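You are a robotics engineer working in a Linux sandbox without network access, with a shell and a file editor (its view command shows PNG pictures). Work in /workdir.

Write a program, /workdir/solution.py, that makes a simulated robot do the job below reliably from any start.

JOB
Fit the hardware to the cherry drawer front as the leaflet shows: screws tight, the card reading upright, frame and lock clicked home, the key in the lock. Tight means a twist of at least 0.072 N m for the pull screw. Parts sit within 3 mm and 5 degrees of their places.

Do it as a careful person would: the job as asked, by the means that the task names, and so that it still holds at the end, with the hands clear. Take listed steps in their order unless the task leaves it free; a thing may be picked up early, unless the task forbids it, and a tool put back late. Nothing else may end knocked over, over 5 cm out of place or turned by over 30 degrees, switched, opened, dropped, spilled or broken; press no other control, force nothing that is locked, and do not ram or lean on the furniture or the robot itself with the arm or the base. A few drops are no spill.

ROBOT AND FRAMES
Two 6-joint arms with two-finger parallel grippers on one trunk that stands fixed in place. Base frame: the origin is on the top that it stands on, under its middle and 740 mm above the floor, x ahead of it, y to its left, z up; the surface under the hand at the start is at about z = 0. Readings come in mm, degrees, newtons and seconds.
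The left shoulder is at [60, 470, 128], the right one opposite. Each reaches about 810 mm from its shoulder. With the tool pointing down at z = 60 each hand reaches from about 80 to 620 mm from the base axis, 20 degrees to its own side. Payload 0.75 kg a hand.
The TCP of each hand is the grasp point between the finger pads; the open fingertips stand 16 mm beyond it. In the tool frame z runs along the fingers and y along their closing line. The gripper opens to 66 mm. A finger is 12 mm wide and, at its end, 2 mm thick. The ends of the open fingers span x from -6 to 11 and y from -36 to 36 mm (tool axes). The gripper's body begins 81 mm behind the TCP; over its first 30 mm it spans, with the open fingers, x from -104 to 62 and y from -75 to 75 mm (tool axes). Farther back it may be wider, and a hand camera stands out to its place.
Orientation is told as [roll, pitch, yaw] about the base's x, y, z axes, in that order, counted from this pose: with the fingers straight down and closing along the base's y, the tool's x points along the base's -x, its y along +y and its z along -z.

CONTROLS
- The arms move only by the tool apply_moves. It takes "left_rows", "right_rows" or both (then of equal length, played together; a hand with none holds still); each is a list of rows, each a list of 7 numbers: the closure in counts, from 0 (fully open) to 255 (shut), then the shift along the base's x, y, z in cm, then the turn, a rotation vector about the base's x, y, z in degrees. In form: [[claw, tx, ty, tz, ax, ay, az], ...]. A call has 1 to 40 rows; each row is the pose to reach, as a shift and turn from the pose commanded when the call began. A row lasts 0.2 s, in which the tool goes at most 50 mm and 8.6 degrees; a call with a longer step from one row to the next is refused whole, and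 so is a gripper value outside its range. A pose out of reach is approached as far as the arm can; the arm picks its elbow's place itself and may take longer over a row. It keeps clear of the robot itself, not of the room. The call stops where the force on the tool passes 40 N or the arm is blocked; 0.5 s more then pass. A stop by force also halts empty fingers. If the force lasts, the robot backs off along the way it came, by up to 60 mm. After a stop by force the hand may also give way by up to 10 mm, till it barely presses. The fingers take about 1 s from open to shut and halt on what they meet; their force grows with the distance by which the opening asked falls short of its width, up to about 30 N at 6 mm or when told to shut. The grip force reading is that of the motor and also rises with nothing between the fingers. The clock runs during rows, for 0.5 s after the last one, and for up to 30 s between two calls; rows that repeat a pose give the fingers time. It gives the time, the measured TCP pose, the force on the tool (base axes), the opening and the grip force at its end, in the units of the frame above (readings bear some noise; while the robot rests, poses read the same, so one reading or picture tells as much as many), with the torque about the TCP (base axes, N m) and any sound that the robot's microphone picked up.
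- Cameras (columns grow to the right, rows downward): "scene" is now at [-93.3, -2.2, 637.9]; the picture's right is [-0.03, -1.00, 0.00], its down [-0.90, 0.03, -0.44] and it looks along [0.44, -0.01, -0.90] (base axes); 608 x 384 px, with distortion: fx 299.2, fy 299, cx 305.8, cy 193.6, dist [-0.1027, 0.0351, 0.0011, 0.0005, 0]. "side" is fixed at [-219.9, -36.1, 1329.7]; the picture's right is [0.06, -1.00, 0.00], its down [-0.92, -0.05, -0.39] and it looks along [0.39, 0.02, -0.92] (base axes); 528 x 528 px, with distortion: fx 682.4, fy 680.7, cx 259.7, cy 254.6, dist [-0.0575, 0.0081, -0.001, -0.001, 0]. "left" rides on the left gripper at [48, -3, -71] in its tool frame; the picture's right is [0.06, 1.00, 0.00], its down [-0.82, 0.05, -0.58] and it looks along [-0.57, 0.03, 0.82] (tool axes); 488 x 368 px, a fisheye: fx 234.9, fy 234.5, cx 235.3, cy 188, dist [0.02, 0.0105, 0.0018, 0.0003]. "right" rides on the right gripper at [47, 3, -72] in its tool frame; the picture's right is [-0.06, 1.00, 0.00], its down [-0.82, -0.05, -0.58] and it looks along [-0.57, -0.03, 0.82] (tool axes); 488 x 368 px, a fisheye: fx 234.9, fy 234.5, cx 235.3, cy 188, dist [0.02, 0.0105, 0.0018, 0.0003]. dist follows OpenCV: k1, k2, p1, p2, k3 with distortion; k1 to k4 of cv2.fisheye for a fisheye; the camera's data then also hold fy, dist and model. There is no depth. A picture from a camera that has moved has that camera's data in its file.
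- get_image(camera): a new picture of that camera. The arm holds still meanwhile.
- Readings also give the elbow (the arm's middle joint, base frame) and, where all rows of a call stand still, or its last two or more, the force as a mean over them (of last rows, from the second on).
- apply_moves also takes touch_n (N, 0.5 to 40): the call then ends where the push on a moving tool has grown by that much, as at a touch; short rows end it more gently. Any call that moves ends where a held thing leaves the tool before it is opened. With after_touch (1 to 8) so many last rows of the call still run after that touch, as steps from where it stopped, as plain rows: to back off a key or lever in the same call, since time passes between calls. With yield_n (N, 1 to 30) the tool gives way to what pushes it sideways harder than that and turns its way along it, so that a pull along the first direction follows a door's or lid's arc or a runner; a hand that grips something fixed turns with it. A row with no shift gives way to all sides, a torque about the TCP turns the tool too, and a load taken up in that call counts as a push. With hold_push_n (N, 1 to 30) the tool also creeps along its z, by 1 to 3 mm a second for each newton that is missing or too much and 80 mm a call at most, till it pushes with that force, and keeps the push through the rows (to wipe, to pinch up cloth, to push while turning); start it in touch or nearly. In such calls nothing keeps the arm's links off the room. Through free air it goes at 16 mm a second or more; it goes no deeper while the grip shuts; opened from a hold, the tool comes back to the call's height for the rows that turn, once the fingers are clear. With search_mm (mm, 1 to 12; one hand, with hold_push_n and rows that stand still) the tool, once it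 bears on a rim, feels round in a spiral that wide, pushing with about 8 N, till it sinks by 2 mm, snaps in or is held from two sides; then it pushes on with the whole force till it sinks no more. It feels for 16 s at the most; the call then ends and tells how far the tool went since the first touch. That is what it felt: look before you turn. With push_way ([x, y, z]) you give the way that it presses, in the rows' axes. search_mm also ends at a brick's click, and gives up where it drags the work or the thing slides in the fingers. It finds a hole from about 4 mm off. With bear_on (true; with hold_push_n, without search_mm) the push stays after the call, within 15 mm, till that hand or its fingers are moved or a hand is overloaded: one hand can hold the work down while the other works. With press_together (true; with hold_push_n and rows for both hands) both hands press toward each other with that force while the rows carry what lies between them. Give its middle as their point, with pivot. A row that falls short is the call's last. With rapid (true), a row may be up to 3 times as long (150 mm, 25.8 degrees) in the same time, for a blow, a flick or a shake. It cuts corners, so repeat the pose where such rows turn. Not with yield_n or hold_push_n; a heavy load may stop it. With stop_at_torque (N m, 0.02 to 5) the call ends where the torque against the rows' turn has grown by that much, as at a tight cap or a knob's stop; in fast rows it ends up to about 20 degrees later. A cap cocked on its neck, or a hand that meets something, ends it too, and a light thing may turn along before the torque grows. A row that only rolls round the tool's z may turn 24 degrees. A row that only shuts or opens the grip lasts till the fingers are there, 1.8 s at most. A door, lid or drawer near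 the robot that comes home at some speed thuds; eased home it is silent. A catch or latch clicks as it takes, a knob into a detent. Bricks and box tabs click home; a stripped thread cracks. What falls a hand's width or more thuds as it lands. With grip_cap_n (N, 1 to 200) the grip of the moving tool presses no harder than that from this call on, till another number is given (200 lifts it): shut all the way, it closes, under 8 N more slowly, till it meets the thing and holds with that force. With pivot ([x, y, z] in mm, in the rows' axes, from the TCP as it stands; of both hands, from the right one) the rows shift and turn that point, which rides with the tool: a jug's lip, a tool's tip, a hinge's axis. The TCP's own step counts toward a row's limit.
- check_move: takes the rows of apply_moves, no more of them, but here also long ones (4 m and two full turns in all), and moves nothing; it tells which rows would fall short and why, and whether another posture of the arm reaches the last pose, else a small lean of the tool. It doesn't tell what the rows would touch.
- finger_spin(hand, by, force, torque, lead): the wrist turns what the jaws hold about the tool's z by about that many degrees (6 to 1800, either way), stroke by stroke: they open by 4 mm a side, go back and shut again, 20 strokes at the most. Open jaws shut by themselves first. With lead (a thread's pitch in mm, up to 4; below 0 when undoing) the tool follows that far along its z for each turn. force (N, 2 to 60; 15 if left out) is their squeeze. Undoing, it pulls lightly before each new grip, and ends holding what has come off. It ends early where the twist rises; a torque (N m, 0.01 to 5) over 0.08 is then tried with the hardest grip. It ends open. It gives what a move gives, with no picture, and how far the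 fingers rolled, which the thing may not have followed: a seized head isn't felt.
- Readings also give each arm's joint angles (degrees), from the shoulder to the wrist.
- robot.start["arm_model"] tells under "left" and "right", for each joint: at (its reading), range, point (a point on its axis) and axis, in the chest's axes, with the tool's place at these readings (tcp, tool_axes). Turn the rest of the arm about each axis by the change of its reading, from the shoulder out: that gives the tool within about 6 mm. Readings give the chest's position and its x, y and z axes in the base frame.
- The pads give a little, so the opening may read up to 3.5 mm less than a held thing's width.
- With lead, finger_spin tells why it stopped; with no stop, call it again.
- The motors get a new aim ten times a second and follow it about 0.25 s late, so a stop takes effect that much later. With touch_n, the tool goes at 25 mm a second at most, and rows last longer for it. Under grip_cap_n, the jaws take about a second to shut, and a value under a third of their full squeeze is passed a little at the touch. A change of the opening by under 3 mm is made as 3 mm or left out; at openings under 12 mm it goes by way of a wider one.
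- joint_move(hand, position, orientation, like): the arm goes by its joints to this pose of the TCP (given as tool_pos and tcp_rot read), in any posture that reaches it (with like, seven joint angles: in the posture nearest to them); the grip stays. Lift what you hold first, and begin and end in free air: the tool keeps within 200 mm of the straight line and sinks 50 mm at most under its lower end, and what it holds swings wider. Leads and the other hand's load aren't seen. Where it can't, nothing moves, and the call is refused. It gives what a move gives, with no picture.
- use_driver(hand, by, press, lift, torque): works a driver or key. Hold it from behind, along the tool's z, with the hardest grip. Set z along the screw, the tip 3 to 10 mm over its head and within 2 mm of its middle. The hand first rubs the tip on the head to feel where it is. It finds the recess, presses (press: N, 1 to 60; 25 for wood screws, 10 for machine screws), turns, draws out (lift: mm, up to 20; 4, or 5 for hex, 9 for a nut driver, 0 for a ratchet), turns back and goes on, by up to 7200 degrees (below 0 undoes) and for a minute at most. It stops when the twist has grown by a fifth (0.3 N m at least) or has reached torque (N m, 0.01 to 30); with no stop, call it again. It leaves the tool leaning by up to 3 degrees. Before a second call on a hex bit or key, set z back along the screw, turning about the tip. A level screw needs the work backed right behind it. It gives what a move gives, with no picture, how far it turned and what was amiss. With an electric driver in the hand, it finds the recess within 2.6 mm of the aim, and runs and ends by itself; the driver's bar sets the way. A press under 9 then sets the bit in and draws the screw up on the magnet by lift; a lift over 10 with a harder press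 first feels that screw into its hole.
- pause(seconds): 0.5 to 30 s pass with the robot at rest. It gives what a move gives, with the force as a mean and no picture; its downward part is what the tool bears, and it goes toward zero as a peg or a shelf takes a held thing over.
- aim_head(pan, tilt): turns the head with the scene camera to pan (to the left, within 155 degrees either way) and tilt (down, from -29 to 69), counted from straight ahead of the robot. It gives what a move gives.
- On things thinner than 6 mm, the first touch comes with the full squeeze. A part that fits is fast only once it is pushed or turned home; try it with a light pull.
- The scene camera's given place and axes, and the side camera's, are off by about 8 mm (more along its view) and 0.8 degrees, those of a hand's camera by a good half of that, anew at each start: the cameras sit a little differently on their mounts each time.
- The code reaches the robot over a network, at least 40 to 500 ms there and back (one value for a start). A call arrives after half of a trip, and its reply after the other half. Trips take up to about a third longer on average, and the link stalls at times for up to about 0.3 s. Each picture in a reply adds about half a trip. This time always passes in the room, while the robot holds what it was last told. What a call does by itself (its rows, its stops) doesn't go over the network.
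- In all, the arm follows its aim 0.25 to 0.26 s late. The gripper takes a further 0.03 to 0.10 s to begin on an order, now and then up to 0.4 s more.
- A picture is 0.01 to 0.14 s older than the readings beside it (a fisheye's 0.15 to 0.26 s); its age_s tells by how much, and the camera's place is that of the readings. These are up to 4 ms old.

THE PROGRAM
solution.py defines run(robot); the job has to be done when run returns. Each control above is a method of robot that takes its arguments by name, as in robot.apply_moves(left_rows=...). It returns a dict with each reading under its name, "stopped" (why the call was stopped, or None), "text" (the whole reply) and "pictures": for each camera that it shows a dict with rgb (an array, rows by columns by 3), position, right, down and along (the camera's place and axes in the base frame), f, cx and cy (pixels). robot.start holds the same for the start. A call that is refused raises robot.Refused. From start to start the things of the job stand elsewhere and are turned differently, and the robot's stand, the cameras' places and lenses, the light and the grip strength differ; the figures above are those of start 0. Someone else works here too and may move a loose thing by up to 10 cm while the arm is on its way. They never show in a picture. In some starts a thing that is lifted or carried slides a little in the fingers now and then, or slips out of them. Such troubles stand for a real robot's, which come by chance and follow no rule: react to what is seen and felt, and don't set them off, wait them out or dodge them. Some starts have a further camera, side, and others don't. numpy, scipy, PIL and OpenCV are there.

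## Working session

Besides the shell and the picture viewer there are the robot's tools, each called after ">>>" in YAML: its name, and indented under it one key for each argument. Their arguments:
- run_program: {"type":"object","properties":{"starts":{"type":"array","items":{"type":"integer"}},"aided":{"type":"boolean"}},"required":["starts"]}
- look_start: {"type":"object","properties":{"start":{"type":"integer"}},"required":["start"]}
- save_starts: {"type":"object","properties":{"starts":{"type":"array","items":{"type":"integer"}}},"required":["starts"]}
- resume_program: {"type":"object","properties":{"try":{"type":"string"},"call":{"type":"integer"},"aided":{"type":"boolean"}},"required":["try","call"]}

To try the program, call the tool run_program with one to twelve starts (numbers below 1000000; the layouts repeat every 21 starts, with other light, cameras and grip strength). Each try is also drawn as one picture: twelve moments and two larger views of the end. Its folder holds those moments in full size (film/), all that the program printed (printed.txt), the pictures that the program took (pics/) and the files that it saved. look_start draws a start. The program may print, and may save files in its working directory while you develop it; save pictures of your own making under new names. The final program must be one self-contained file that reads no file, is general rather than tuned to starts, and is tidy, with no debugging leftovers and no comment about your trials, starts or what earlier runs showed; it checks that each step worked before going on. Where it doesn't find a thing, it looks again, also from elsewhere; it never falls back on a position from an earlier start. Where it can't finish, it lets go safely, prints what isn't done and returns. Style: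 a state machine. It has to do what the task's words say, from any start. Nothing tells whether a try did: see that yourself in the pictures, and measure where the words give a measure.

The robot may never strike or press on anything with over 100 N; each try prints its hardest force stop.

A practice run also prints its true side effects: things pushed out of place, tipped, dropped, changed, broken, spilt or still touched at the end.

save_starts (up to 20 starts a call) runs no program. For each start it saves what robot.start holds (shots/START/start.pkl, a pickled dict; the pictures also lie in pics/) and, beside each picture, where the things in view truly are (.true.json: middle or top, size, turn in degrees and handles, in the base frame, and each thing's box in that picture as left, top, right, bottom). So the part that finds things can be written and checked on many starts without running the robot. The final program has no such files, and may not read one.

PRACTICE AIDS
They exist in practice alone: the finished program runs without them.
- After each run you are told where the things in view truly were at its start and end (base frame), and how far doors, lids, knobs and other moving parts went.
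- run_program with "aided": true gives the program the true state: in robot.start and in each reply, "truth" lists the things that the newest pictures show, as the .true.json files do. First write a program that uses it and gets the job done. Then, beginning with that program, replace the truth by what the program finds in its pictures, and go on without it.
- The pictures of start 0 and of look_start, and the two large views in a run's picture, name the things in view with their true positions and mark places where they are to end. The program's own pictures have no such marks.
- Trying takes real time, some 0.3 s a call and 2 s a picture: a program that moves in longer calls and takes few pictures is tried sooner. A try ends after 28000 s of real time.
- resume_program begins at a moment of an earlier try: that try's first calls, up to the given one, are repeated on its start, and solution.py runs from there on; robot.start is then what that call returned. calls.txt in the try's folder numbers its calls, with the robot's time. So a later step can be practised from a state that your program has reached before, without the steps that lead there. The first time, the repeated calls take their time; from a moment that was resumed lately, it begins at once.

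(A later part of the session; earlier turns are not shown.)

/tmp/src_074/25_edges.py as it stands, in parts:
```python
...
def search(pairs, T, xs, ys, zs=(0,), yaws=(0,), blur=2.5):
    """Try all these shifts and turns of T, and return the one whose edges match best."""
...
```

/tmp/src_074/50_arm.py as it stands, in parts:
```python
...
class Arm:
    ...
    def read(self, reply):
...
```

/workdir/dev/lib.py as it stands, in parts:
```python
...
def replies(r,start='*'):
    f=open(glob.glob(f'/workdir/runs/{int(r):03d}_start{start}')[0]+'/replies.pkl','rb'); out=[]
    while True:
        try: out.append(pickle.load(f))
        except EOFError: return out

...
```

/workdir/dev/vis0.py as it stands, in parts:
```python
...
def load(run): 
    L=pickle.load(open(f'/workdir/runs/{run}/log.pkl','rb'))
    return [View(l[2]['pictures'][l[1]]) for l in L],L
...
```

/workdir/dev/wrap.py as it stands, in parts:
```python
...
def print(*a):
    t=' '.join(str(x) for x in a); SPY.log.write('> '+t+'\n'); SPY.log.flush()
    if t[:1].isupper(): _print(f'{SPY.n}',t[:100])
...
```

```bash
cd /workdir && grep -n "heard" runs/074_start7[3-8]/log.txt | cut -c1-220 | head -20; cat dev/wrap.py
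```

```text
runs/074_start73/log.txt:803:232 403.5 apply_moves [] r [190.8, -24.6, 187.8] [-1.1, -0.4, 90.8] F[1.8, 2.0, 8.7] w41.6 g32.9  ['heard: click']
runs/074_start73/log.txt:856:256 446.3 apply_moves [] r [311.7, -34.6, 187.5] [-0.8, 0.2, 89.2] F[4.7, 7.4, 11.1] w41.6 g32.9  ['heard: click']
runs/074_start73/log.txt:1219:382 660.8 apply_moves [] l [258.2, 26.0, 38.1] [-2.4, 2.1, -4.6] F[1.7, -2.2, 5.1] w47.0 g33.2  ['heard: snap']
runs/074_start73/log.txt:1638:519 860.7 apply_moves [] l [372.2, 14.6, 46.1] [-3.3, 2.3, -5.0] F[3.2, -6.3, 13.9] w8.7 g0.2  ['heard: snap']
runs/074_start74/log.txt:763:228 426.9 apply_moves [] r [215.2, -42.1, 188.2] [-0.5, 0.0, 96.6] F[4.4, 14.6, 18.8] w41.5 g30.7  ['heard: click']
runs/074_start74/log.txt:835:261 486.4 apply_moves [] r [332.9, -36.3, 188.6] [-0.4, 0.6, 94.8] F[11.9, 19.5, 20.5] w41.5 g31.2  ['heard: click']
runs/074_start74/log.txt:1255:408 738.3 apply_moves [] l [270.9, 22.3, 40.3] [0.2, -0.9, 0.9] F[2.2, -5.3, 19.3] w38.2 g0.9  ['heard: snap']
runs/074_start74/log.txt:1538:497 876.5 apply_moves [] l [386.4, 23.5, 42.9] [0.1, -1.0, 1.0] F[-1.6, 2.2, 12.2] w9.2 g0.9  ['heard: snap']
runs/074_start75/log.txt:827:248 396.9 apply_moves [] r [196.5, -31.1, 189.6] [-1.6, 0.8, 92.6] F[1.2, 2.5, 13.3] w41.6 g29.4  ['heard: click']
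runs/074_start75/log.txt:889:276 442.6 apply_moves [] r [317.0, -31.9, 189.4] [-1.0, 0.2, 91.7] F[6.8, 10.3, 19.4] w41.6 g29.5  ['heard: click']
runs/074_start75/log.txt:1224:385 607.2 apply_moves [] l [257.2, 23.9, 34.9] [-1.4, -1.4, 0.3] F[-0.7, 1.0, 5.4] w46.9 g30.0  ['heard: snap']
runs/074_start75/log.txt:1538:489 751.7 apply_moves [] l [373.1, 23.3, 42.8] [0.0, -1.2, 0.7] F[-2.1, 4.2, 10.0] w8.7 g0.1  ['heard: snap']
runs/074_start76/log.txt:902:272 431.7 apply_moves [] r [231.5, -61.8, 186.8] [-0.2, 1.6, 99.9] F[3.8, 10.7, 13.2] w41.6 g25.5  ['heard: click']
runs/074_start76/log.txt:956:297 474.6 apply_moves [] r [348.0, -40.4, 186.9] [0.3, 1.0, 99.9] F[4.5, 6.6, 16.3] w41.6 g24.5  ['heard: click']
runs/074_start76/log.txt:1258:394 625.6 apply_moves [] l [278.6, 14.0, 38.2] [-1.2, 0.2, 9.4] F[0.3, 1.5, 5.9] w47.1 g24.8  ['heard: snap']
runs/074_start76/log.txt:1597:507 784.0 apply_moves [] l [391.4, 32.0, 45.6] [-0.3, 0.4, 9.1] F[12.2, -15.7, 15.7] w9.1 g0.1  ['heard: snap']
runs/074_start77/log.txt:725:219 371.3 apply_moves [] r [221.7, -59.8, 192.4] [-1.9, -1.9, 102.5] F[4.3, 11.2, 19.3] w41.8 g24.2  ['heard: click']
runs/074_start77/log.txt:777:241 409.2 apply_moves [] r [341.6, -38.6, 195.2] [-1.1, -0.4, 101.1] F[10.9, 14.8, 20.1] w41.8 g25.0  ['heard: click']
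runs/074_start77/log.txt:1232:386 630.0 apply_moves [] l [276.1, 5.5, 40.3] [-0.3, -3.0, 10.1] F[4.3, -7.2, 14.7] w38.3 g1.0  ['heard: snap']
runs/074_start77/log.txt:1595:500 789.4 apply_moves [] l [389.0, 23.0, 42.8] [0.3, -3.0, 9.9] F[-4.1, 5.1, 11.7] w9.0 g0.3  ['heard: snap']


# ================= dev wrapper (never in the final program)
import pickle,glob,os,traceback,time
np.set_printoptions(precision=2,suppress=True,linewidth=160)
class Spy:
    def __init__(s,r): s.r=r; s.start=r.start; s.Refused=r.Refused; s.n=0; s.t=r.start.get('time_s',0); s.truth={}; s.log=open('log.txt','w'); s.rep=open('replies.pkl','wb'); s.last=[]
    def __getattr__(s,k):
        f=getattr(s.r,k)
        def g(**kw):
            o=f(**kw); s.n+=1; s.t=o.get('time_s',s.t)
            s.last=o.get('truth') or []
            pickle.dump((s.n,k,kw,{a:b for a,b in o.items() if a not in('pictures','text')}),s.rep); s.rep.flush()
            for t in o.get('truth') or []:
                if isinstance(t,dict): s.truth[t['name']]=t
            extra=[l for l in o.get('text','').split('\n') if not l.startswith(('time_s','left_','right_','chest','head pan','left joints','right joints','taken','truth'))]
            hs=[h for h in('left','right') if h+'_rows' in kw or kw.get('hand')==h]
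            s.log.write(f"{s.n} {s.t} {k} {[(a,b) for a,b in kw.items() if 'rows' not in a]} "+' '.join(f"{h[0]} {o.get(h+'_tool_pos')} {o.get(h+'_tcp_rot')} F{o.get(h+'_contact_force')} w{o.get(h+'_grip_width')} g{o.get(h+'_grasp_force')}" for h in hs)+f" {o.get('stopped') or ''} {extra if extra else ''}\n"); s.log.flush()
            return o
        return g
SPY=None; NF=[0]
_print=print
def print(*a):
    t=' '.join(str(x) for x in a); SPY.log.write('> '+t+'\n'); SPY.log.flush()
    if t[:1].isupper(): _print(f'{SPY.n}',t[:100])
def note(*a): print(*a)
_fit=fit
def fit(pairs,T,spread,*a,**k):
    T2,m=_fit(pairs,T,spread,*a,**k); f=sys._getframe(1); who=(f.f_back if f.f_code.co_name=='<genexpr>' else f).f_code.co_name
    if who=='hunt' and hasattr(pairs[0][0],'_n'): return T2,m
    NF[0]+=1; v,M=pairs[-1]
    SPY.log.write(f"   fit{NF[0]} {who} match {m:.2f} d {(inv(T)@T2)[:3,3]} {rotvec((inv(T)@T2)[:3,:3])} at {T2[:3,3]} yaw {heading(T2):.2f} tilt {np.degrees(T2[:2,2])}\n")
    for v,M in pairs:
        if not hasattr(v,'_n'): v._n=NF[0]*10+[id(p[0]) for p in pairs].index(id(v)); cv2.imwrite(f'view{v._n}.png',v.image[...,:3].astype(np.uint8))
    pickle.dump((who,[(dict(v.__dict__,image=v._n,hidden=cv2.imencode('.png',v.hidden)[1]),M.astype(np.float32)) for v,M in pairs],T,spread,T2,m),open(f'fit{NF[0]:03d}.pkl','wb'))
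    return T2,m
import sys
def _state(j):
    return {k:({a:b for a,b in v.__dict__.items() if a!='robot'} if isinstance(v,Arm) else v) for k,v in j.__dict__.items() if k not in('robot','troubles')}
_step=Job.step
def _st(j,state):
    SPY.log.write(f'=== {state} {getattr(j,"name",None)} after call {SPY.n} t={SPY.t}\n'); pickle.dump((state,SPY.t,SPY.n,_state(j)),open(f'state_{SPY.n:04d}.pkl','wb'))
    if state in STOP or f'{state}:{getattr(j,"name",0)}' in STOP: return 'end'
    try: return _step(j,state)
    except Trouble as e:
        nm=(j.name or 'front').split()[-1].replace('tightening','screwdriver')
        note('truth',j.arm.T[:3,3].round(),[(t['name'],t['centre'],t.get('yaw'),t.get('tilt')) for t in SPY.truth.values() if 'yaw' in t and t['name'].endswith(nm)])
        raise
Job.step=_st
def run(robot):
    try: _run(robot)
    except Exception as e: SPY.log.write('EXC '+traceback.format_exc()); _print('EXC',repr(e)[:200]); SPY.log.close()
def _run(robot):
    global SPY
    SPY=Spy(robot); t=robot.start.get('time_s',0); t0=time.time()
    if RESUME and t>0:
        state,_,n,d=pickle.loads(RESUME); SPY.n=n
        j=Job.__new__(Job); j.robot=SPY
        for k,v in d.items():
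            if k in('left','right'):
                a=Arm.__new__(Arm); a.point=np.zeros(3); a.load=0.; a.leans={}; a.__dict__.update(v); a.robot=SPY; v=a
            setattr(j,k,v)
        j.__dict__.setdefault('loose',None); j.__dict__.setdefault('touches',0); j.__dict__.setdefault('troubles',[])
        if (FIRST or state) in('take','choose','fetch_driver','check','press','tuck','seek'): j.held=None
        for a in(j.left,j.right): a.read(SPY.pause(seconds=.5))
        if j.loose is None and (FIRST or state) in('check','press','tuck'): j.loose=j.target()
        exec(PATCH)
        j.run(FIRST or state)
    else:
        j=Job(SPY); exec(PATCH); j.run()
    SPY.log.write('real %.0f s\n'%(time.time()-t0)); SPY.log.close()
```

```bash
cd /workdir && cat > /tmp/mz.py <<'EOF'
import pickle,glob,numpy as np
for d in sorted(glob.glob('runs/074_start*'))[:8]:
    R=[]
    f=open(d+'/replies.pkl','rb')
    try:
        while 1: R.append(pickle.load(f))
    except EOFError: pass
    for i,(n,k,kw,o) in enumerate(R):
        if 'click' in (o.get('heard') or ''):
            print(d[-2:],n,' '.join(f"{r[3]['right_moment'][2]:+.2f}/{r[3]['right_joint angles'][6]:.1f}" for r in R[i-5:i+4] if 'right_moment' in r[3] and r[1]=='apply_moves'))
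EOF
python3 /tmp/mz.py
```

```text
73 232 +0.03/-14.7 +0.01/-14.7 +0.03/-14.7 +0.00/-14.8 +0.61/-16.4 +0.12/-16.8 +0.02/-17.1 -0.03/-17.2
73 256 -0.05/-27.1 -0.03/-27.1 +0.03/-27.1 -0.06/-26.9 +0.04/-26.9 +0.41/-29.0 +0.25/-29.2 +0.05/-28.5
74 228 +0.02/-22.5 +0.03/-22.5 +0.03/-23.3 -0.08/-24.0 +0.10/-23.9 +0.54/-26.4 +0.03/-26.3 +0.01/-26.3
74 261 +0.00/-35.1 -0.03/-35.1 +0.05/-35.1 -0.01/-35.1 +0.06/-35.1 +0.38/-36.9 +0.05/-37.0 -0.04/-37.0
75 248 +0.02/-17.1 -0.01/-17.1 -0.01/-17.2 -0.03/-17.2 -0.02/-17.3 +0.47/-19.2 +0.08/-19.2 -0.02/-19.3
75 276 +0.02/-29.9 +0.01/-29.9 -0.07/-30.0 -0.02/-30.0 +0.20/-30.7 +0.27/-31.8 +0.10/-32.0 +0.07/-31.6
76 272 +0.00/-30.4 -0.05/-30.4 +0.05/-30.4 +0.03/-30.2 +0.03/-30.7 +0.41/-32.3 -0.02/-32.3 +0.06/-32.3
76 297 +0.02/-40.9 +0.05/-40.9 -0.06/-40.8 -0.02/-40.9 +0.23/-41.9 +0.46/-43.7 +0.06/-43.5 +0.04/-43.5
77 219 -0.01/-31.2 +0.06/-31.2 -0.03/-31.2 -0.04/-31.2 +0.17/-31.8 +0.46/-33.7 +0.07/-33.7 +0.00/-34.0
77 241 -0.03/-41.9 +0.01/-41.9 -0.07/-41.9 -0.04/-41.9 +0.00/-42.0 +0.55/-44.1 -0.01/-44.5 -0.04/-44.7
78 256 +0.02/-26.4 +0.08/-26.4 -0.11/-26.5 +0.08/-26.5 +0.09/-27.1 +0.35/-28.5 +0.10/-28.6 +0.06/-28.2
78 278 +0.07/-37.9 +0.06/-37.9 +0.01/-38.0 -0.03/-38.0 +0.04/-38.0 +0.57/-40.2 +0.01/-39.9 -0.01/-39.9
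79 278 -0.03/-28.0 -0.01/-28.0 -0.01/-27.7 +0.04/-27.9 +0.03/-27.9 +0.56/-30.6 +0.00/-30.6 +0.03/-30.6
79 311 +0.04/-39.4 +0.02/-39.4 +0.02/-39.2 +0.01/-39.2 +0.46/-40.6 +0.16/-41.6 -0.02/-41.8 +0.01/-41.8
80 259 +0.01/-22.4 -0.02/-22.5 +0.00/-22.5 +0.00/-22.5 +0.04/-22.8 +0.54/-25.1 +0.09/-25.2 +0.06/-25.1
80 292 -0.03/-36.2 +0.03/-36.2 -0.04/-36.2 -0.02/-36.2 -0.01/-36.2 +0.51/-38.2 +0.00/-38.0 +0.01/-38.0
```

```bash
cd /workdir && cat > /tmp/mz.py <<'EOF'
import pickle,glob,numpy as np
out=[]
for d in sorted(glob.glob('runs/0[67]*_start*')):
    R=[]
    try:
        f=open(d+'/replies.pkl','rb')
        while 1: R.append(pickle.load(f))
    except Exception: pass
    for i,(n,k,kw,o) in enumerate(R):
        if 'click' in (o.get('heard') or '') and 'right_moment' in o:
            out.append((round(max(r[3]['right_moment'][2] for r in R[i-2:i+1] if 'right_moment' in r[3]),2),o['right_moment'][2],d[-11:],n))
out.sort(); print(len(out),out[:12],out[-3:])
EOF
python3 /tmp/mz.py; cd dev && python3 slide2.py 67 71 74 2>&1 | tail -40 | cut -c1-200
```

```text
109 [(0.21, 0.21, '060_start24', 334), (0.27, 0.21, '063_start46', 283), (0.27, 0.27, '061_start37', 306), (0.27, 0.27, '074_start75', 276), (0.29, 0.29, '063_start49', 363), (0.3, 0.3, '061_start30', 278), (0.31, 0.31, '067_start54', 317), (0.32, 0.32, '067_start56', 260), (0.33, 0.33, '067_start53', 250), (0.33, 0.33, '067_start60', 307), (0.34, 0.25, '063_start46', 260), (0.34, 0.34, '061_start29', 287)] [(0.71, 0.03, '071_start67', 335), (0.73, 0.02, '071_start62', 291), (0.8, 0.8, '061_start30', 248)]
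67 39 frame@406/carry:OUT
67 43 pull@80/carry:OUT
67 51 frame@400/carry:OUT
67 54 frame@425/carry:OUT
74 79 plate@41/carry:OUT
Counter({'carries': 255})
```

```bash
cd /workdir && cat > /tmp/sl.py <<'EOF'
import glob,re,collections,numpy as np
S=collections.defaultdict(list); N=collections.Counter(); O=collections.defaultdict(list)
for d in sorted(glob.glob('runs/06[0-9]_start*')+glob.glob('runs/07[0-9]_start*')):
    try: L=open(d+'/log.txt').read().split('\n')
    except: continue
    if not L[0].startswith('=== prepare'): continue
    part=None; state=None; zs=[]
    for l in L:
        if l.startswith('==='):
            w=l.split(); ns=w[1]; p=' '.join(w[2:w.index('after')]).split()[-1]
            if state=='carry' and ns in('lay','insert') and zs:
                N[part]+=1
                if zs[-1]<-2.5: S[part].append(round(zs[-1],1))
            if ns=='lift': zs=[]
            state,part=ns,p
        elif l.startswith('> held'):
            zs.append(float(re.findall(r'-?\d+\.?\d*',l)[2]))
        elif l.startswith('> Trouble') and ('left the tool' in l or 'slipped' in l):
            O[part].append((d[5:8]+'.'+d.split('start')[1],state))
for p in N: print(p,N[p],sorted(S[p]),O[p])
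print(O['tightening'])
EOF
python3 /tmp/sl.py
```

```text
plate 67 [-3.1, -2.8, -2.5] [('060.21', 'carry'), ('060.23', 'carry'), ('063.50', 'take'), ('071.70', 'lift'), ('074.79', 'carry')]
pull 63 [-16.6, -16.6, -11.8, -6.6, -5.9, -4.9, -4.3, -3.4, -2.7, -2.7, -2.6] [('067.43', 'carry'), ('071.66', 'lift')]
screw 117 [-4.5, -2.6, -2.6] []
card 48 [] [('060.22', 'carry'), ('060.22', 'carry'), ('060.24', 'take'), ('074.79', 'lift')]
frame 48 [-4.2, -2.6] [('060.24', 'carry'), ('061.32', 'take'), ('067.39', 'carry'), ('067.51', 'lift'), ('067.51', 'carry'), ('067.54', 'carry')]
ring 47 [-6.3] []
lock 46 [] [('061.29', 'take')]
key 45 [-4.2, -4.2, -2.9, -2.7] []
[]
```

```bash
cd /workdir && cat build.py src/10_geom.py src/20_camera.py src/30_survey.py src/40_models.py src/60_turn.py
```

```text
"""build.py [final] | [stop=a,b] [resume=runs/x/state_NNNN.pkl] [first=state] [extra=file] [patch=code]"""
import sys,glob,re
a=dict((x.split('=',1)+[''])[:2] for x in sys.argv[1:])
s=''.join(open(f).read() for f in sorted(glob.glob('/workdir/src/*.py')))
if 'final' in a: s=re.sub(r'^ +note\(.*\n','',s,flags=re.M)
else:
    if 'extra' in a: s+='\n'+open(a['extra']).read()
    s+='\nSTOP=%r; FIRST=%r; PATCH=%r; RESUME=%r\n'%(a.get('stop','').split(','),a.get('first'),a.get('patch',''),open(a['resume'],'rb').read() if 'resume' in a else None)+open('/workdir/dev/wrap.py').read()
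open('/workdir/solution.py','w').write(s); compile(s,'solution.py','exec')
import math
from dataclasses import dataclass

import cv2
import numpy as np
from numpy.linalg import inv, norm

DOWN = np.diag([-1., 1., -1.])      # tool axes with the fingers straight down


# ---------------------------------------------------------------- geometry

def rotation(vec):
    """Rotation matrix of a rotation vector in degrees."""
    return cv2.Rodrigues(np.radians(np.asarray(vec, float)))[0]


def rotvec(R):
    """Rotation vector, in degrees, of a rotation matrix."""
    axis = np.array([R[2, 1] - R[1, 2], R[0, 2] - R[2, 0], R[1, 0] - R[0, 1]]) / 2
    angle = math.atan2(norm(axis), (np.trace(R) - 1) / 2)
    return np.degrees(axis * angle / max(norm(axis), 1e-12))


def pose(R=np.eye(3), t=(0, 0, 0)):
    T = np.eye(4)
    T[:3, :3], T[:3, 3] = R, t
    return T


def shift(x=0., y=0., z=0.):
    return pose(t=(x, y, z))


def planar(x, y, yaw=0., z=0.):
    return pose(rotation((0, 0, yaw)), (x, y, z))


def hand_down(x, y, z, yaw):
    return pose(rotation((0, 0, yaw)) @ DOWN, (x, y, z))


def apply(T, points):
    return np.asarray(points, float) @ T[:3, :3].T + T[:3, 3]


def turned(R, point):
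    """The move that turns by R about a point."""
    return pose(R, point - R @ point)


def heading(T):
    """Yaw of a thing lying flat, or of a hand pointing down."""
    return math.degrees(math.atan2(-T[0, 1], T[1, 1]))


def wrap(angle, period=360.):
    return (angle + period / 2) % period - period / 2


def blend(A, B, f):
    return pose(rotation(f * rotvec(B[:3, :3] @ A[:3, :3].T)) @ A[:3, :3], A[:3, 3] + f * (B[:3, 3] - A[:3, 3]))


# ---------------------------------------------------------------- pictures and edge fitting

def with_yellowness(rgb):
    """The picture with a fourth channel that tells brass from wood and steel, in light and shade alike."""
    return np.dstack([rgb, 70 * np.log((rgb[..., 1] + 12) / (rgb[..., 2] + 12))])


class View:
    """One picture with its lens and its pose T in the base frame."""

    def __init__(self, picture):
        self.image = with_yellowness(np.asarray(picture['rgb'], np.float32))
        u, _, vt = np.linalg.svd(np.array([picture['right'], picture['down'], picture['along']]).T)
        self.T = pose(u @ vt, picture['position'])
        self.focal = np.array([picture['f'], picture.get('fy', picture['f'])])
        self.centre = np.array([picture['cx'], picture['cy']])
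        self.dist = np.array(picture.get('dist', np.zeros(5)))
        self.fisheye = picture.get('model') == 'fisheye'
        self.hidden = np.zeros(self.image.shape[:2], np.uint8)
        if self.fisheye:
            self.hidden[:] = 1
            cv2.circle(self.hidden, tuple(int(c) for c in self.centre), int(1.12 * self.focal[0]), 0, -1)
        self.hidden[:3] = self.hidden[-3:] = self.hidden[:, :3] = self.hidden[:, -3:] = 1

    def pixels(self, T, points):
        """Pixels of points that are given in the frame T."""
        P, k = apply(inv(self.T) @ T, points), self.dist
        if self.fisheye:
            r = np.hypot(P[..., 0], P[..., 1]) + 1e-9
            angle = np.minimum(np.arctan2(r, P[..., 2]), 1.7)
            a2 = angle * angle
            gain = angle * (1 + a2 * (k[0] + a2 * (k[1] + a2 * (k[2] + a2 * k[3])))) / r
            return P[..., :2] * gain[..., None] * self.focal + self.centre
        x, y = np.moveaxis(P[..., :2] / np.maximum(P[..., 2:], 1), -1, 0)
        r2 = x * x + y * y
        gain = 1 + r2 * (k[0] + r2 * (k[1] + r2 * k[4]))
        bent = [x * gain + 2 * k[2] * x * y + k[3] * (r2 + 2 * x * x),
                y * gain + 2 * k[3] * x * y + k[2] * (r2 + 2 * y * y)]
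        return np.stack(bent, -1) * self.focal + self.centre

    def sample(self, uv, image=None, mode=cv2.INTER_CUBIC):
        """Values of the picture, or of an image of its size, at a table of pixels."""
        uv = np.clip(uv, -9, 9999).astype(np.float32)
        return cv2.remap(self.image if image is None else image, uv[..., 0], uv[..., 1], mode)

    def sees(self, uv):
        height, width = self.hidden.shape
        index = np.clip(np.round(uv), 0, (width - 1, height - 1)).astype(int)
        return self.hidden[index[..., 1], index[..., 0]] == 0

    def hide(self, T, corners, margin=3):
        """Leave out of all fits what a convex body with these corners covers."""
        corners = np.asarray(corners, float)
        f = np.linspace(0, 1, 9)[:, None, None, None]
        uv = self.pixels(T, (corners[:, None] * f + corners[None] * (1 - f)).reshape(-1, 3))
        hull = cv2.convexHull(np.round(uv).astype(np.int32))
        cv2.fillPoly(self.hidden, [hull], 1)
        cv2.polylines(self.hidden, [hull], True, 1, 2 * margin)

    def top_view(self, T, xs, ys, z):
        """The picture laid onto a level grid of the frame T (rows: xs), and where it is seen."""
        X, Y = np.meshgrid(xs, ys, indexing='ij')
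        uv = self.pixels(T, np.stack([X, Y, np.full(X.shape, float(z))], -1))
        return self.sample(uv, mode=cv2.INTER_LINEAR), self.sees(uv)


# ---------------------------------------------------------------- finding things by colour

# Colours as log(R/B), log(R/G) and log brightness, each less that of the mat.
COLOURS = {'mat': (0, 0, 0), 'cherry': (1.11, .61, .1), 'walnut': (.73, .36, -.23), 'white': (.5, .25, .8),
           'tan': (1.07, .44, .2), 'brass': (1.6, .45, .3), 'red': (1.65, 1.2, 0), 'black': (.47, .24, -1.1)}


def frame_of(colour, z, w, h, band, x=0, weight=1):
    """Four patches round a w by h rectangle that should not have this colour."""
    return ([(colour, -weight / 4, z, x, s * (h + band) / 2, w, band) for s in (-1, 1)]
            + [(colour, -weight / 4, z, x + s * (w + band) / 2, 0, band, h) for s in (-1, 1)])


# How each thing looks from above: patches of (colour, weight, height, x, y, width, depth).
LOOKS = {
    'front': [('cherry', 1, 19, 0, 0, 340, 144)] + frame_of('cherry', 19, 346, 150, 30),
    'board': [('walnut', 1, 16, 0, 0, 190, 240), ('white', .3, 27, 0, -26, 150, 28), ('brass', .5, 22, 0, 62, 120, 100)]
    + frame_of('walnut', 16, 196, 246, 30),
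    'screws': [('tan', 1, 30, 0, 0, 50, 80), ('white', -1, 30, 0, 0, 50, 80)] + frame_of('tan', 30, 62, 92, 12),
    'card': [('white', .6, 32, 0, -5, 76, 28), ('red', .6, 32, 0, 14, 76, 10)] + frame_of('white', 32, 80, 42, 12),
    'driver': [('red', .3, 220, 0, 0, 36, 36), ('red', .3, 110, 0, 0, 30, 30), ('brass', .2, 180, 84, 0, 20, 20),
               ('brass', .2, 120, 84, 0, 16, 16), ('tan', .5, 70, 42, 0, 190, 70)]
    + frame_of('red', 226, 46, 46, 12, 0, .5) + frame_of('tan', 70, 190, 70, 12, 42, .5),
}


def tint(rgb):
    logs = np.log(np.maximum(rgb, 0) + 8)
    return np.stack([logs[..., 0] - logs[..., 2], logs[..., 0] - logs[..., 1], logs.mean(-1)], -1)


def mat_tint(view):
    """The colour of the mat in this picture: the bluest part of the working area."""
    rgb, seen = view.top_view(np.eye(4), np.arange(80, 480, 4.), np.arange(-560, 560, 4.), 0)
    tints = tint(rgb)[seen]
    return np.median(tints[tints[:, 0] < np.percentile(tints[:, 0], 35)], 0)


def colour_maps(view, mat):
    """For each known colour, how surely each pixel has it."""
    metric = np.array([[1 / .2, -.5 / .05, 0], [0, 1 / .05, 0], [0, 0, 1 / .35]])
    tints = (tint(view.image) - mat) @ metric
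    far = np.stack([((tints - np.array(c) @ metric) ** 2).sum(-1) for c in COLOURS.values()])
    near = np.exp(-.5 * (far - far.min(0))).astype(np.float32)
    return dict(zip(COLOURS, near / near.sum(0)))


def spot(view, maps, patches, area=(70, 580, -520, 520), cell=4., yaws=range(-180, 180, 5)):
    """The place and turn at which these patches best match the picture, and how well."""
    xs, ys = np.arange(area[0], area[1], cell), np.arange(area[2], area[3], cell)
    X, Y = np.meshgrid(xs, ys, indexing='ij')
    layers = {}
    for colour, _, z, *_ in patches:
        uv = view.pixels(np.eye(4), np.stack([X, Y, np.full(X.shape, float(z))], -1))
        layers[colour, z] = view.sample(uv, maps[colour], cv2.INTER_LINEAR) * view.sees(uv)
    half = int(max(math.hypot(abs(x) + w / 2, abs(y) + h / 2) for *_, x, y, w, h in patches) / cell) + 1
    grid = np.stack(np.meshgrid(*[np.arange(-half, half + 1) * cell] * 2, indexing='ij'), -1)
    found = []
    for yaw in yaws:
        local = grid @ rotation((0, 0, yaw))[:2, :2]
        kernels = dict.fromkeys(layers, 0)
        for colour, weight, z, x, y, w, h in patches:
            inside = np.clip((np.array([w, h]) / 2 - abs(local - (x, y))) / cell + .5, 0, 1).prod(-1)
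            kernels[colour, z] = kernels[colour, z] + weight * inside / inside.sum()
        score = sum(cv2.filter2D(layers[k], -1, kernels[k], borderType=cv2.BORDER_CONSTANT) for k in layers)
        i, j = np.unravel_index(score.argmax(), score.shape)
        found.append((planar(xs[i], ys[j], yaw), score[i, j]))
    return best(found)


# ---------------------------------------------------------------- shapes (mm)

TIP = 16            # the fingertips stand this far beyond the TCP
TOP = 19            # face of the drawer front; its frame has x toward the lock and y toward its top edge
FOOT = TOP + 7      # top of the fitted pull's feet
PULL_ROW, CARD_ROW, LOCK_X, SCREW_X = -34, 32, 115, 60


def finger_edges(width):
    parts = []
    for s in (-1, 1):
        y = s * (width / 2 - .06)
        near, far, outer = np.array([4.83, y, TIP]), np.array([-4.83, y, TIP]), np.array([4.83, y + s * 1.92, TIP])
        for a, b, count in ((near, far, 8), (far, far + 40 * np.array([-.369, s * .103, -1]), 20),
                            (outer + 25 * np.array([.199, s * .431, -1]), outer, 14)):
            parts.append(line(*(a, b)[::s], count, DARK))
    return np.vstack(parts)


def finger_bodies(width):
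    """Corners of convex bodies that hold the fingers, in tool axes."""
    slices = ((TIP, -5, 5, 0, 2), (-14, -16, 11, 3, 15), (-45, -28, 20, 5, 38), (-75, -34, 26, 5, 55))
    rings = [[box((x0, x1), (s * (width / 2 + y0), s * (width / 2 + y1)), (z,)) for z, x0, x1, y0, y1 in slices]
             for s in (-1, 1)]
    return [np.vstack(r[i:i + 2]) for r in rings for i in range(3)]


def hand_boxes(width):
    """Opposite corners of boxes that hold the gripper's body and its fingers at this opening, in tool axes."""
    return np.array([[(-104, -75, -230), (66, 75, -50)],
                     [(-24, -width / 2 - 34, -50), (17, width / 2 + 34, -14)],
                     [(-13, -width / 2 - 13, -14), (9, width / 2 + 13, TIP)]])


def front_edges(fitted=()):
    """The drawer front's outline, those of its holes and recesses that are still open, and of what is fitted."""
    parts = [rectangle(0, 0, TOP, 340.3, 144.2, (56, 20), WARM), rectangle(0, 0, .5, 340.3, 144.2, (40, 14), WARM, OUTSIDE)]
    if 'plate' not in fitted:
        parts += [rectangle(0, PULL_ROW, TOP, 151.9, 30.2, (16, 6), DARK, INSIDE)]
        parts += [circle(s * SCREW_X, PULL_ROW, TOP - 1.4, 5.2, 14, DARK) for s in (-1, 1)]
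    if 'pull' in fitted:
        parts += [rectangle(0, PULL_ROW, TOP + 3, 149.5, 27.6, (30, 8), ANY, INSIDE)]
    if 'card' not in fitted:
        parts += [rectangle(0, CARD_ROW, TOP - .4, 78.1, 40, (12, 8), DARK, INSIDE)]
    if 'frame' not in fitted:
        parts += [circle(s * 47, CARD_ROW, TOP, 2.5, 10, DARK) for s in (-1, 1)]
    if 'ring' not in fitted:
        parts += [circle(LOCK_X, CARD_ROW, TOP, 15.9, 20, DARK, INSIDE)]
        parts += [circle(LOCK_X, CARD_ROW, TOP - 1.4, 9.6, 7, DARK, BOTH, (a - 50, a + 50)) for a in (0, 180)]
        parts += [line((LOCK_X + s * 4, CARD_ROW + s * 8.1, TOP - 1.4), (LOCK_X - s * 4, CARD_ROW + s * 8.1, TOP - 1.4),
                       4, DARK) for s in (-1, 1)]
    else:
        parts += [circle(LOCK_X, CARD_ROW, TOP + 2.6, 15.05, 30, BRASS, INSIDE)]
    return np.vstack(parts)


# ---------------------------------------------------------------- planning the front's turn

# Footprints (x, y, width, depth) of what stands round the front.
FOOTPRINTS = {'board': (0, 0, 190, 240), 'screws': (0, 0, 50, 80), 'card': (0, 0, 80, 60), 'driver': (42, 0, 190, 70)}
TRUNK_RADIUS = 62
PUSH_POINTS = {'left': (-110, 78), 'right': (95, -78)}      # where the fingers push, in the front's frame


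def on_front(states, point):
    """Where a point of the front lies for front states (..., [x, y, yaw])."""
    c, s = np.cos(np.radians(states[..., 2])), np.sin(np.radians(states[..., 2]))
    return states[..., :2] + np.stack([c * point[0] - s * point[1], s * point[0] + c * point[1]], -1)


def overreach(states, left, right):
    """How far the worst of the front's working points lies beyond easy reach of the arm that serves it."""
    needs = ((left, (LOCK_X, CARD_ROW), 555), (left, (0, PULL_ROW), 550), (right, (0, CARD_ROW), 560),
             (right, (SCREW_X, PULL_ROW), 500), (right, (-SCREW_X, PULL_ROW), 500))
    return np.max([norm(on_front(states, p) - arm.shoulder, axis=-1) - limit for arm, p, limit in needs], 0)


def plan_turn(places, left, right):
    """The best way to swing the front's lock end forward between two fingers that push its long sides.
    While it turns they can also shift it sideways. Returns its states [x, y, yaw] along the way."""
    start = np.array([*places['front'][:2, 3], heading(places['front'])])
    rim = [apply(places[name], rectangle(x, y, 0, w, h, (w // 14, h // 14), ANY)[:, :3])
           for name, (x, y, w, h) in FOOTPRINTS.items() if name in places]
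    rim = np.vstack(rim + [circle(0, 0, 0, TRUNK_RADIUS, 16, ANY)[:, :3]])[:, :2]
    drifts = np.repeat(box(*[spaced(100, 25)] * 3), 6, axis=1)
    plans = []
    for goal in np.arange(max(start[2] + 6, -24), max(start[2] + 7, 13), 6):
        yaws = np.linspace(start[2], goal, 19)
        sideways = np.radians((yaws[1:] + yaws[:-1]) / 2)
        steps = drifts[..., None] * np.c_[-np.sin(sideways), np.cos(sideways)] * np.radians(yaws[1] - yaws[0])
        centres = start[:2] + np.cumsum(np.concatenate([0 * steps[:, :1], steps], 1), 1)
        states = np.concatenate([centres, np.broadcast_to(yaws[:, None], (len(centres), 19, 1))], -1)
        away = rim - centres[:, :, None]
        c, s = np.cos(np.radians(yaws))[:, None], np.sin(np.radians(yaws))[:, None]
        gap = np.maximum(abs(c * away[..., 0] + s * away[..., 1]) - 170, abs(c * away[..., 1] - s * away[..., 0]) - 72)
        hands = {arm: on_front(states, PUSH_POINTS[arm.side]) for arm in (left, right)}
        cost = (overreach(states[:, -1], left, right) + .5 * np.maximum(14 - gap.min(-1), 0).sum(-1)
                + .02 * abs(drifts).mean(-1)
                + sum(np.maximum(norm(p - arm.shoulder, axis=-1) - 570, 0).max(-1) for arm, p in hands.items())
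                + np.maximum(115 - norm(hands[right] - places['driver'][:2, 3], axis=-1), 0).max(-1))
        plans.append((states[cost.argmin()], -cost.min()))
    return best(plans)[0]
```

View /workdir/runs/074_start73/film.png

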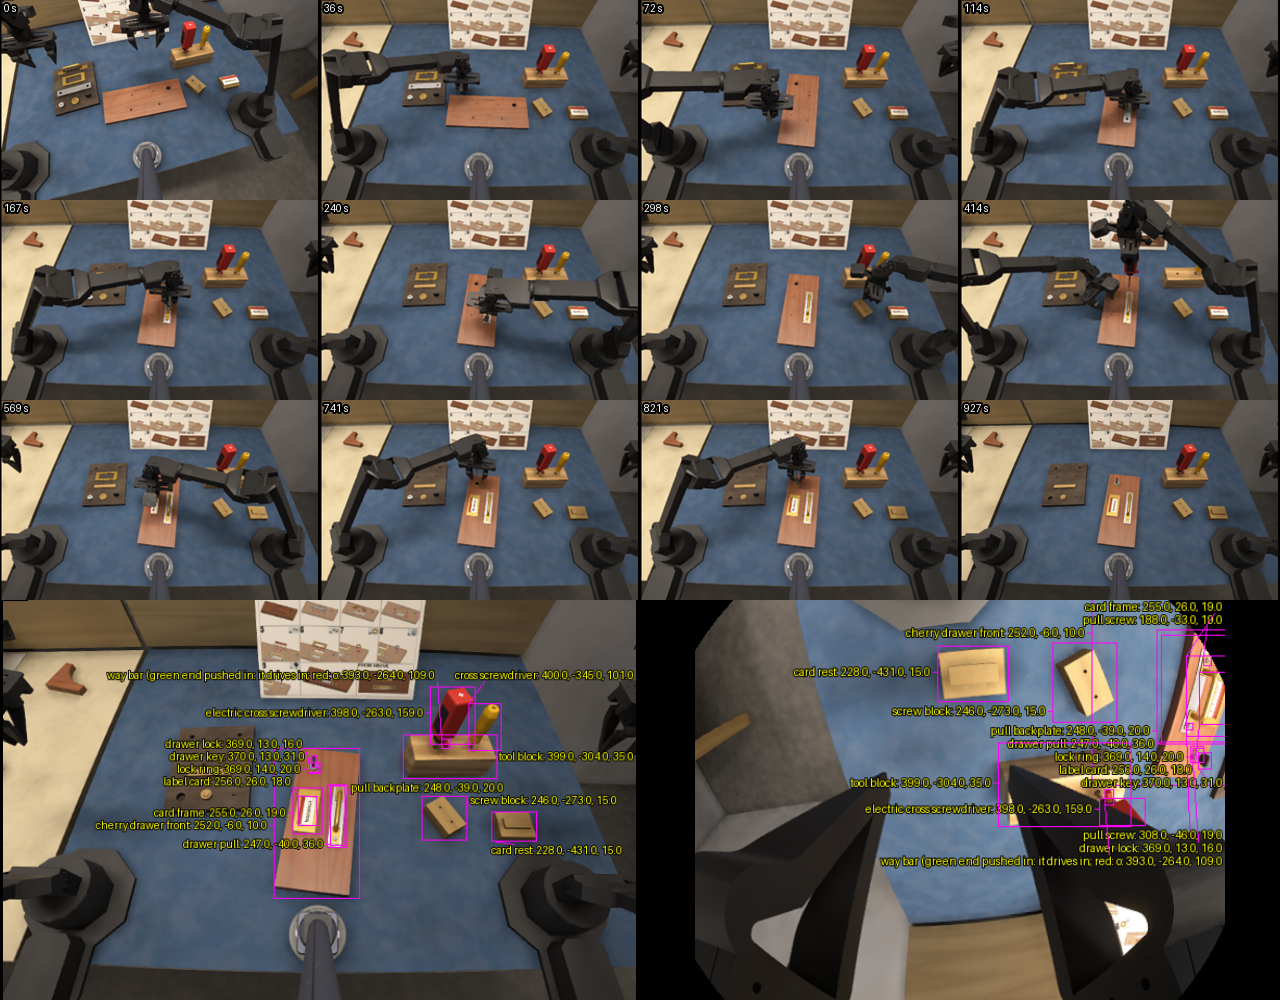

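```bash
cd /workdir && cat > /tmp/dk.py <<'EOF'
import glob,re,pickle,numpy as np
for d in sorted(glob.glob('runs/067_start*')+glob.glob('runs/07[14]_start*')):
    L=open(d+'/log.txt').read().split('\n')
    docks=[l for l in L if l.startswith('> dock ')]
    if not docks: continue
    R=[]
    try:
        f=open(d+'/replies.pkl','rb')
        while 1: R.append(pickle.load(f))
    except Exception: pass
    tr=[(n,t['yaw'],t['centre']) for n,k,kw,o in R for t in o.get('truth') or [] if isinstance(t,dict) and t['name']=='electric cross screwdriver']
    a=[int(re.search(r'call (\d+)',l)[1]) for l in L if l.startswith('=== return_driver')][-1]
    b=min(x for x in [int(re.search(r'call (\d+)',l)[1]) for l in L if l.startswith('=== ')] if x>a)
    F=[(o['right_contact_force'][2],o['right_tool_pos'][2]) for n,k,kw,o in R if b-6<n<=b-1 and 'right_contact_force' in o]
    late=[t for t in tr if t[0]>b]
    print(d[5:8],d[-2:],docks[-1][7:],[l for l in L if l.startswith('> docked')][-1][9:30],'dyaw',late[-1][1]-tr[0][1] if late else None,F[-4:])
EOF
python3 /tmp/dk.py
```

```text
067 39 [-0.76 -0.61 -0.96] [-0.51  0.75  5.27] [ dyaw -1.0 [(2.9, 224.6), (-3.0, 173.0), (-0.3, 171.9), (5.2, 171.7)]
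067 51 [-0.45  0.32 -0.44] [-0.37  1.5   4.65] [ dyaw 0.0 [(1.0, 217.0), (-8.9, 223.0), (-0.8, 168.2), (-1.6, 168.3)]
067 53 [-0.79  0.68  0.47] [-0.18  1.02  5.36] [ dyaw 0.0 [(6.1, 236.3), (-1.9, 235.4), (5.6, 179.0), (-0.7, 179.2)]
067 54 [-1.15 -0.41 -0.58] [-0.49  0.8   5.21] [ dyaw 1.0 [(-2.4, 224.2), (-5.5, 171.5), (-0.4, 169.7), (3.3, 169.6)]
067 55 [-1.35  0.59  0.43] [-0.51  1.62  5.31] [ dyaw 0.0 [(-0.5, 227.3), (-6.8, 176.7), (-2.2, 172.9), (-1.8, 172.9)]
067 56 [-0.15 -1.16 -0.57] [-0.78  1.01  5.13] [ dyaw -1.0 [(-6.3, 223.3), (-3.9, 170.2), (-2.7, 170.5)]
067 57 [ 0.84 -0.68  0.61] [-0.34  3.27  5.26] [ dyaw 1.0 [(-7.5, 226.6), (-10.9, 174.1), (-0.9, 170.5), (-3.0, 170.7)]
067 58 [-2.15  0.16 -1.3 ] [-0.32  1.91  5.38] [ dyaw -1.0 [(-8.5, 170.3), (-6.6, 170.8), (1.4, 170.6), (0.7, 170.7)]
067 59 [-0.39 -0.05  0.58] [-0.48  1.94  6.08] [ dyaw 0.0 [(-5.9, 227.8), (-3.2, 227.8), (-0.1, 171.0), (-6.2, 171.9)]
067 60 [-0.53 -0.28 -0.42] [-0.15  1.01  5.25] [ dyaw -1.0 [(-5.7, 221.7), (-5.5, 224.1), (-3.0, 170.0), (-0.9, 170.2)]
071 62 [-0.84 -0.82 -0.24] [-0.37  0.23  5.27] [ dyaw 0.0 [(-0.7, 226.1), (-7.1, 224.8), (0.8, 168.9), (1.2, 169.1)]
071 63 [-1.5  -0.64 -0.04] [-0.22 -0.19  5.12] [ dyaw 2.0 [(3.0, 172.2), (-2.2, 170.6), (-1.3, 169.4), (-0.8, 169.6)]
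071 67 [ 0.37 -0.14  0.69] [-0.59  0.83  5.52] [ dyaw 2.0 [(1.9, 219.2), (-2.8, 225.7), (0.1, 169.7), (-4.0, 170.0)]
071 69 [-0.37 -0.5   0.21] [-0.87  1.73  4.45] [ dyaw -2.0 [(-2.0, 225.1), (-3.9, 224.5), (-1.2, 168.0), (2.6, 168.0)]
071 72 [-0.23 -0.01  0.13] [0.08 1.71 5.23] [-0. dyaw 0.0 [(-11.7, 224.8), (-4.6, 173.1), (-0.3, 169.7), (-2.7, 169.8)]
074 73 [-3.06 -1.3  -2.98] [-0.31  1.88  5.19] [ dyaw 14.0 [(3.7, 167.7), (0.9, 167.8), (7.9, 167.6), (4.2, 167.5)]
074 74 [ 0.05 -0.24  0.12] [0.61 1.22 5.04] [-0. dyaw 0.0 [(-1.5, 224.1), (-5.3, 173.2), (-2.8, 170.1), (-8.2, 171.5)]
074 75 [-0.99 -0.54 -1.29] [-0.21  0.44  3.05] [ dyaw 0.0 [(-1.0, 171.1), (2.1, 169.5), (-1.2, 169.5), (0.8, 169.6)]
074 76 [-1.09  0.24 -0.72] [-0.52  1.23  5.56] [ dyaw 0.0 [(-4.3, 222.8), (0.2, 171.6), (-2.7, 169.0), (0.7, 169.0)]
074 77 [-0.12 -0.73  0.69] [-0.61  1.62  5.16] [ dyaw 0.0 [(-9.8, 231.2), (-4.3, 227.8), (1.4, 172.9), (-6.8, 173.4)]
074 78 [-1.56  0.25  0.04] [-0.63  2.2   4.8 ] [ dyaw 1.0 [(-5.6, 227.3), (0.2, 174.5), (-4.9, 171.6), (-2.6, 171.8)]
074 79 [-0.84 -0.6  -0.81] [-0.4   1.4   4.61] [ dyaw 0.0 [(-6.2, 173.8), (-0.4, 170.1), (-5.6, 170.2), (-2.8, 170.3)]
074 80 [0.51 0.76 0.51] [-1.28  1.13  6.  ] [ dyaw 0.0 [(-5.1, 222.4), (-8.6, 227.2), (2.2, 170.7), (-3.9, 170.9)]
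074 81 [-0.42 -0.96  0.37] [-0.08  0.95  4.95] [ dyaw 0.0 [(-9.0, 220.0), (-6.0, 220.8), (-2.1, 166.7), (-2.0, 167.0)]
074 82 [-0.54 -0.98 -1.13] [-0.23  1.06  5.84] [ dyaw 0.0 [(-8.4, 167.7), (-0.3, 167.5), (-1.4, 167.5), (1.1, 167.9)]
074 83 [-0.93  0.04  0.  ] [-0.12  1.37  5.49] [ dyaw -1.0 [(-1.3, 218.8), (-0.7, 223.8), (-5.7, 168.0), (-2.9, 168.4)]
074 84 [-1.22  0.29 -0.18] [-0.51  2.09  4.84] [ dyaw 0.0 [(0.0, 225.3), (-5.9, 172.1), (-7.5, 171.2), (-1.5, 171.3)]
```

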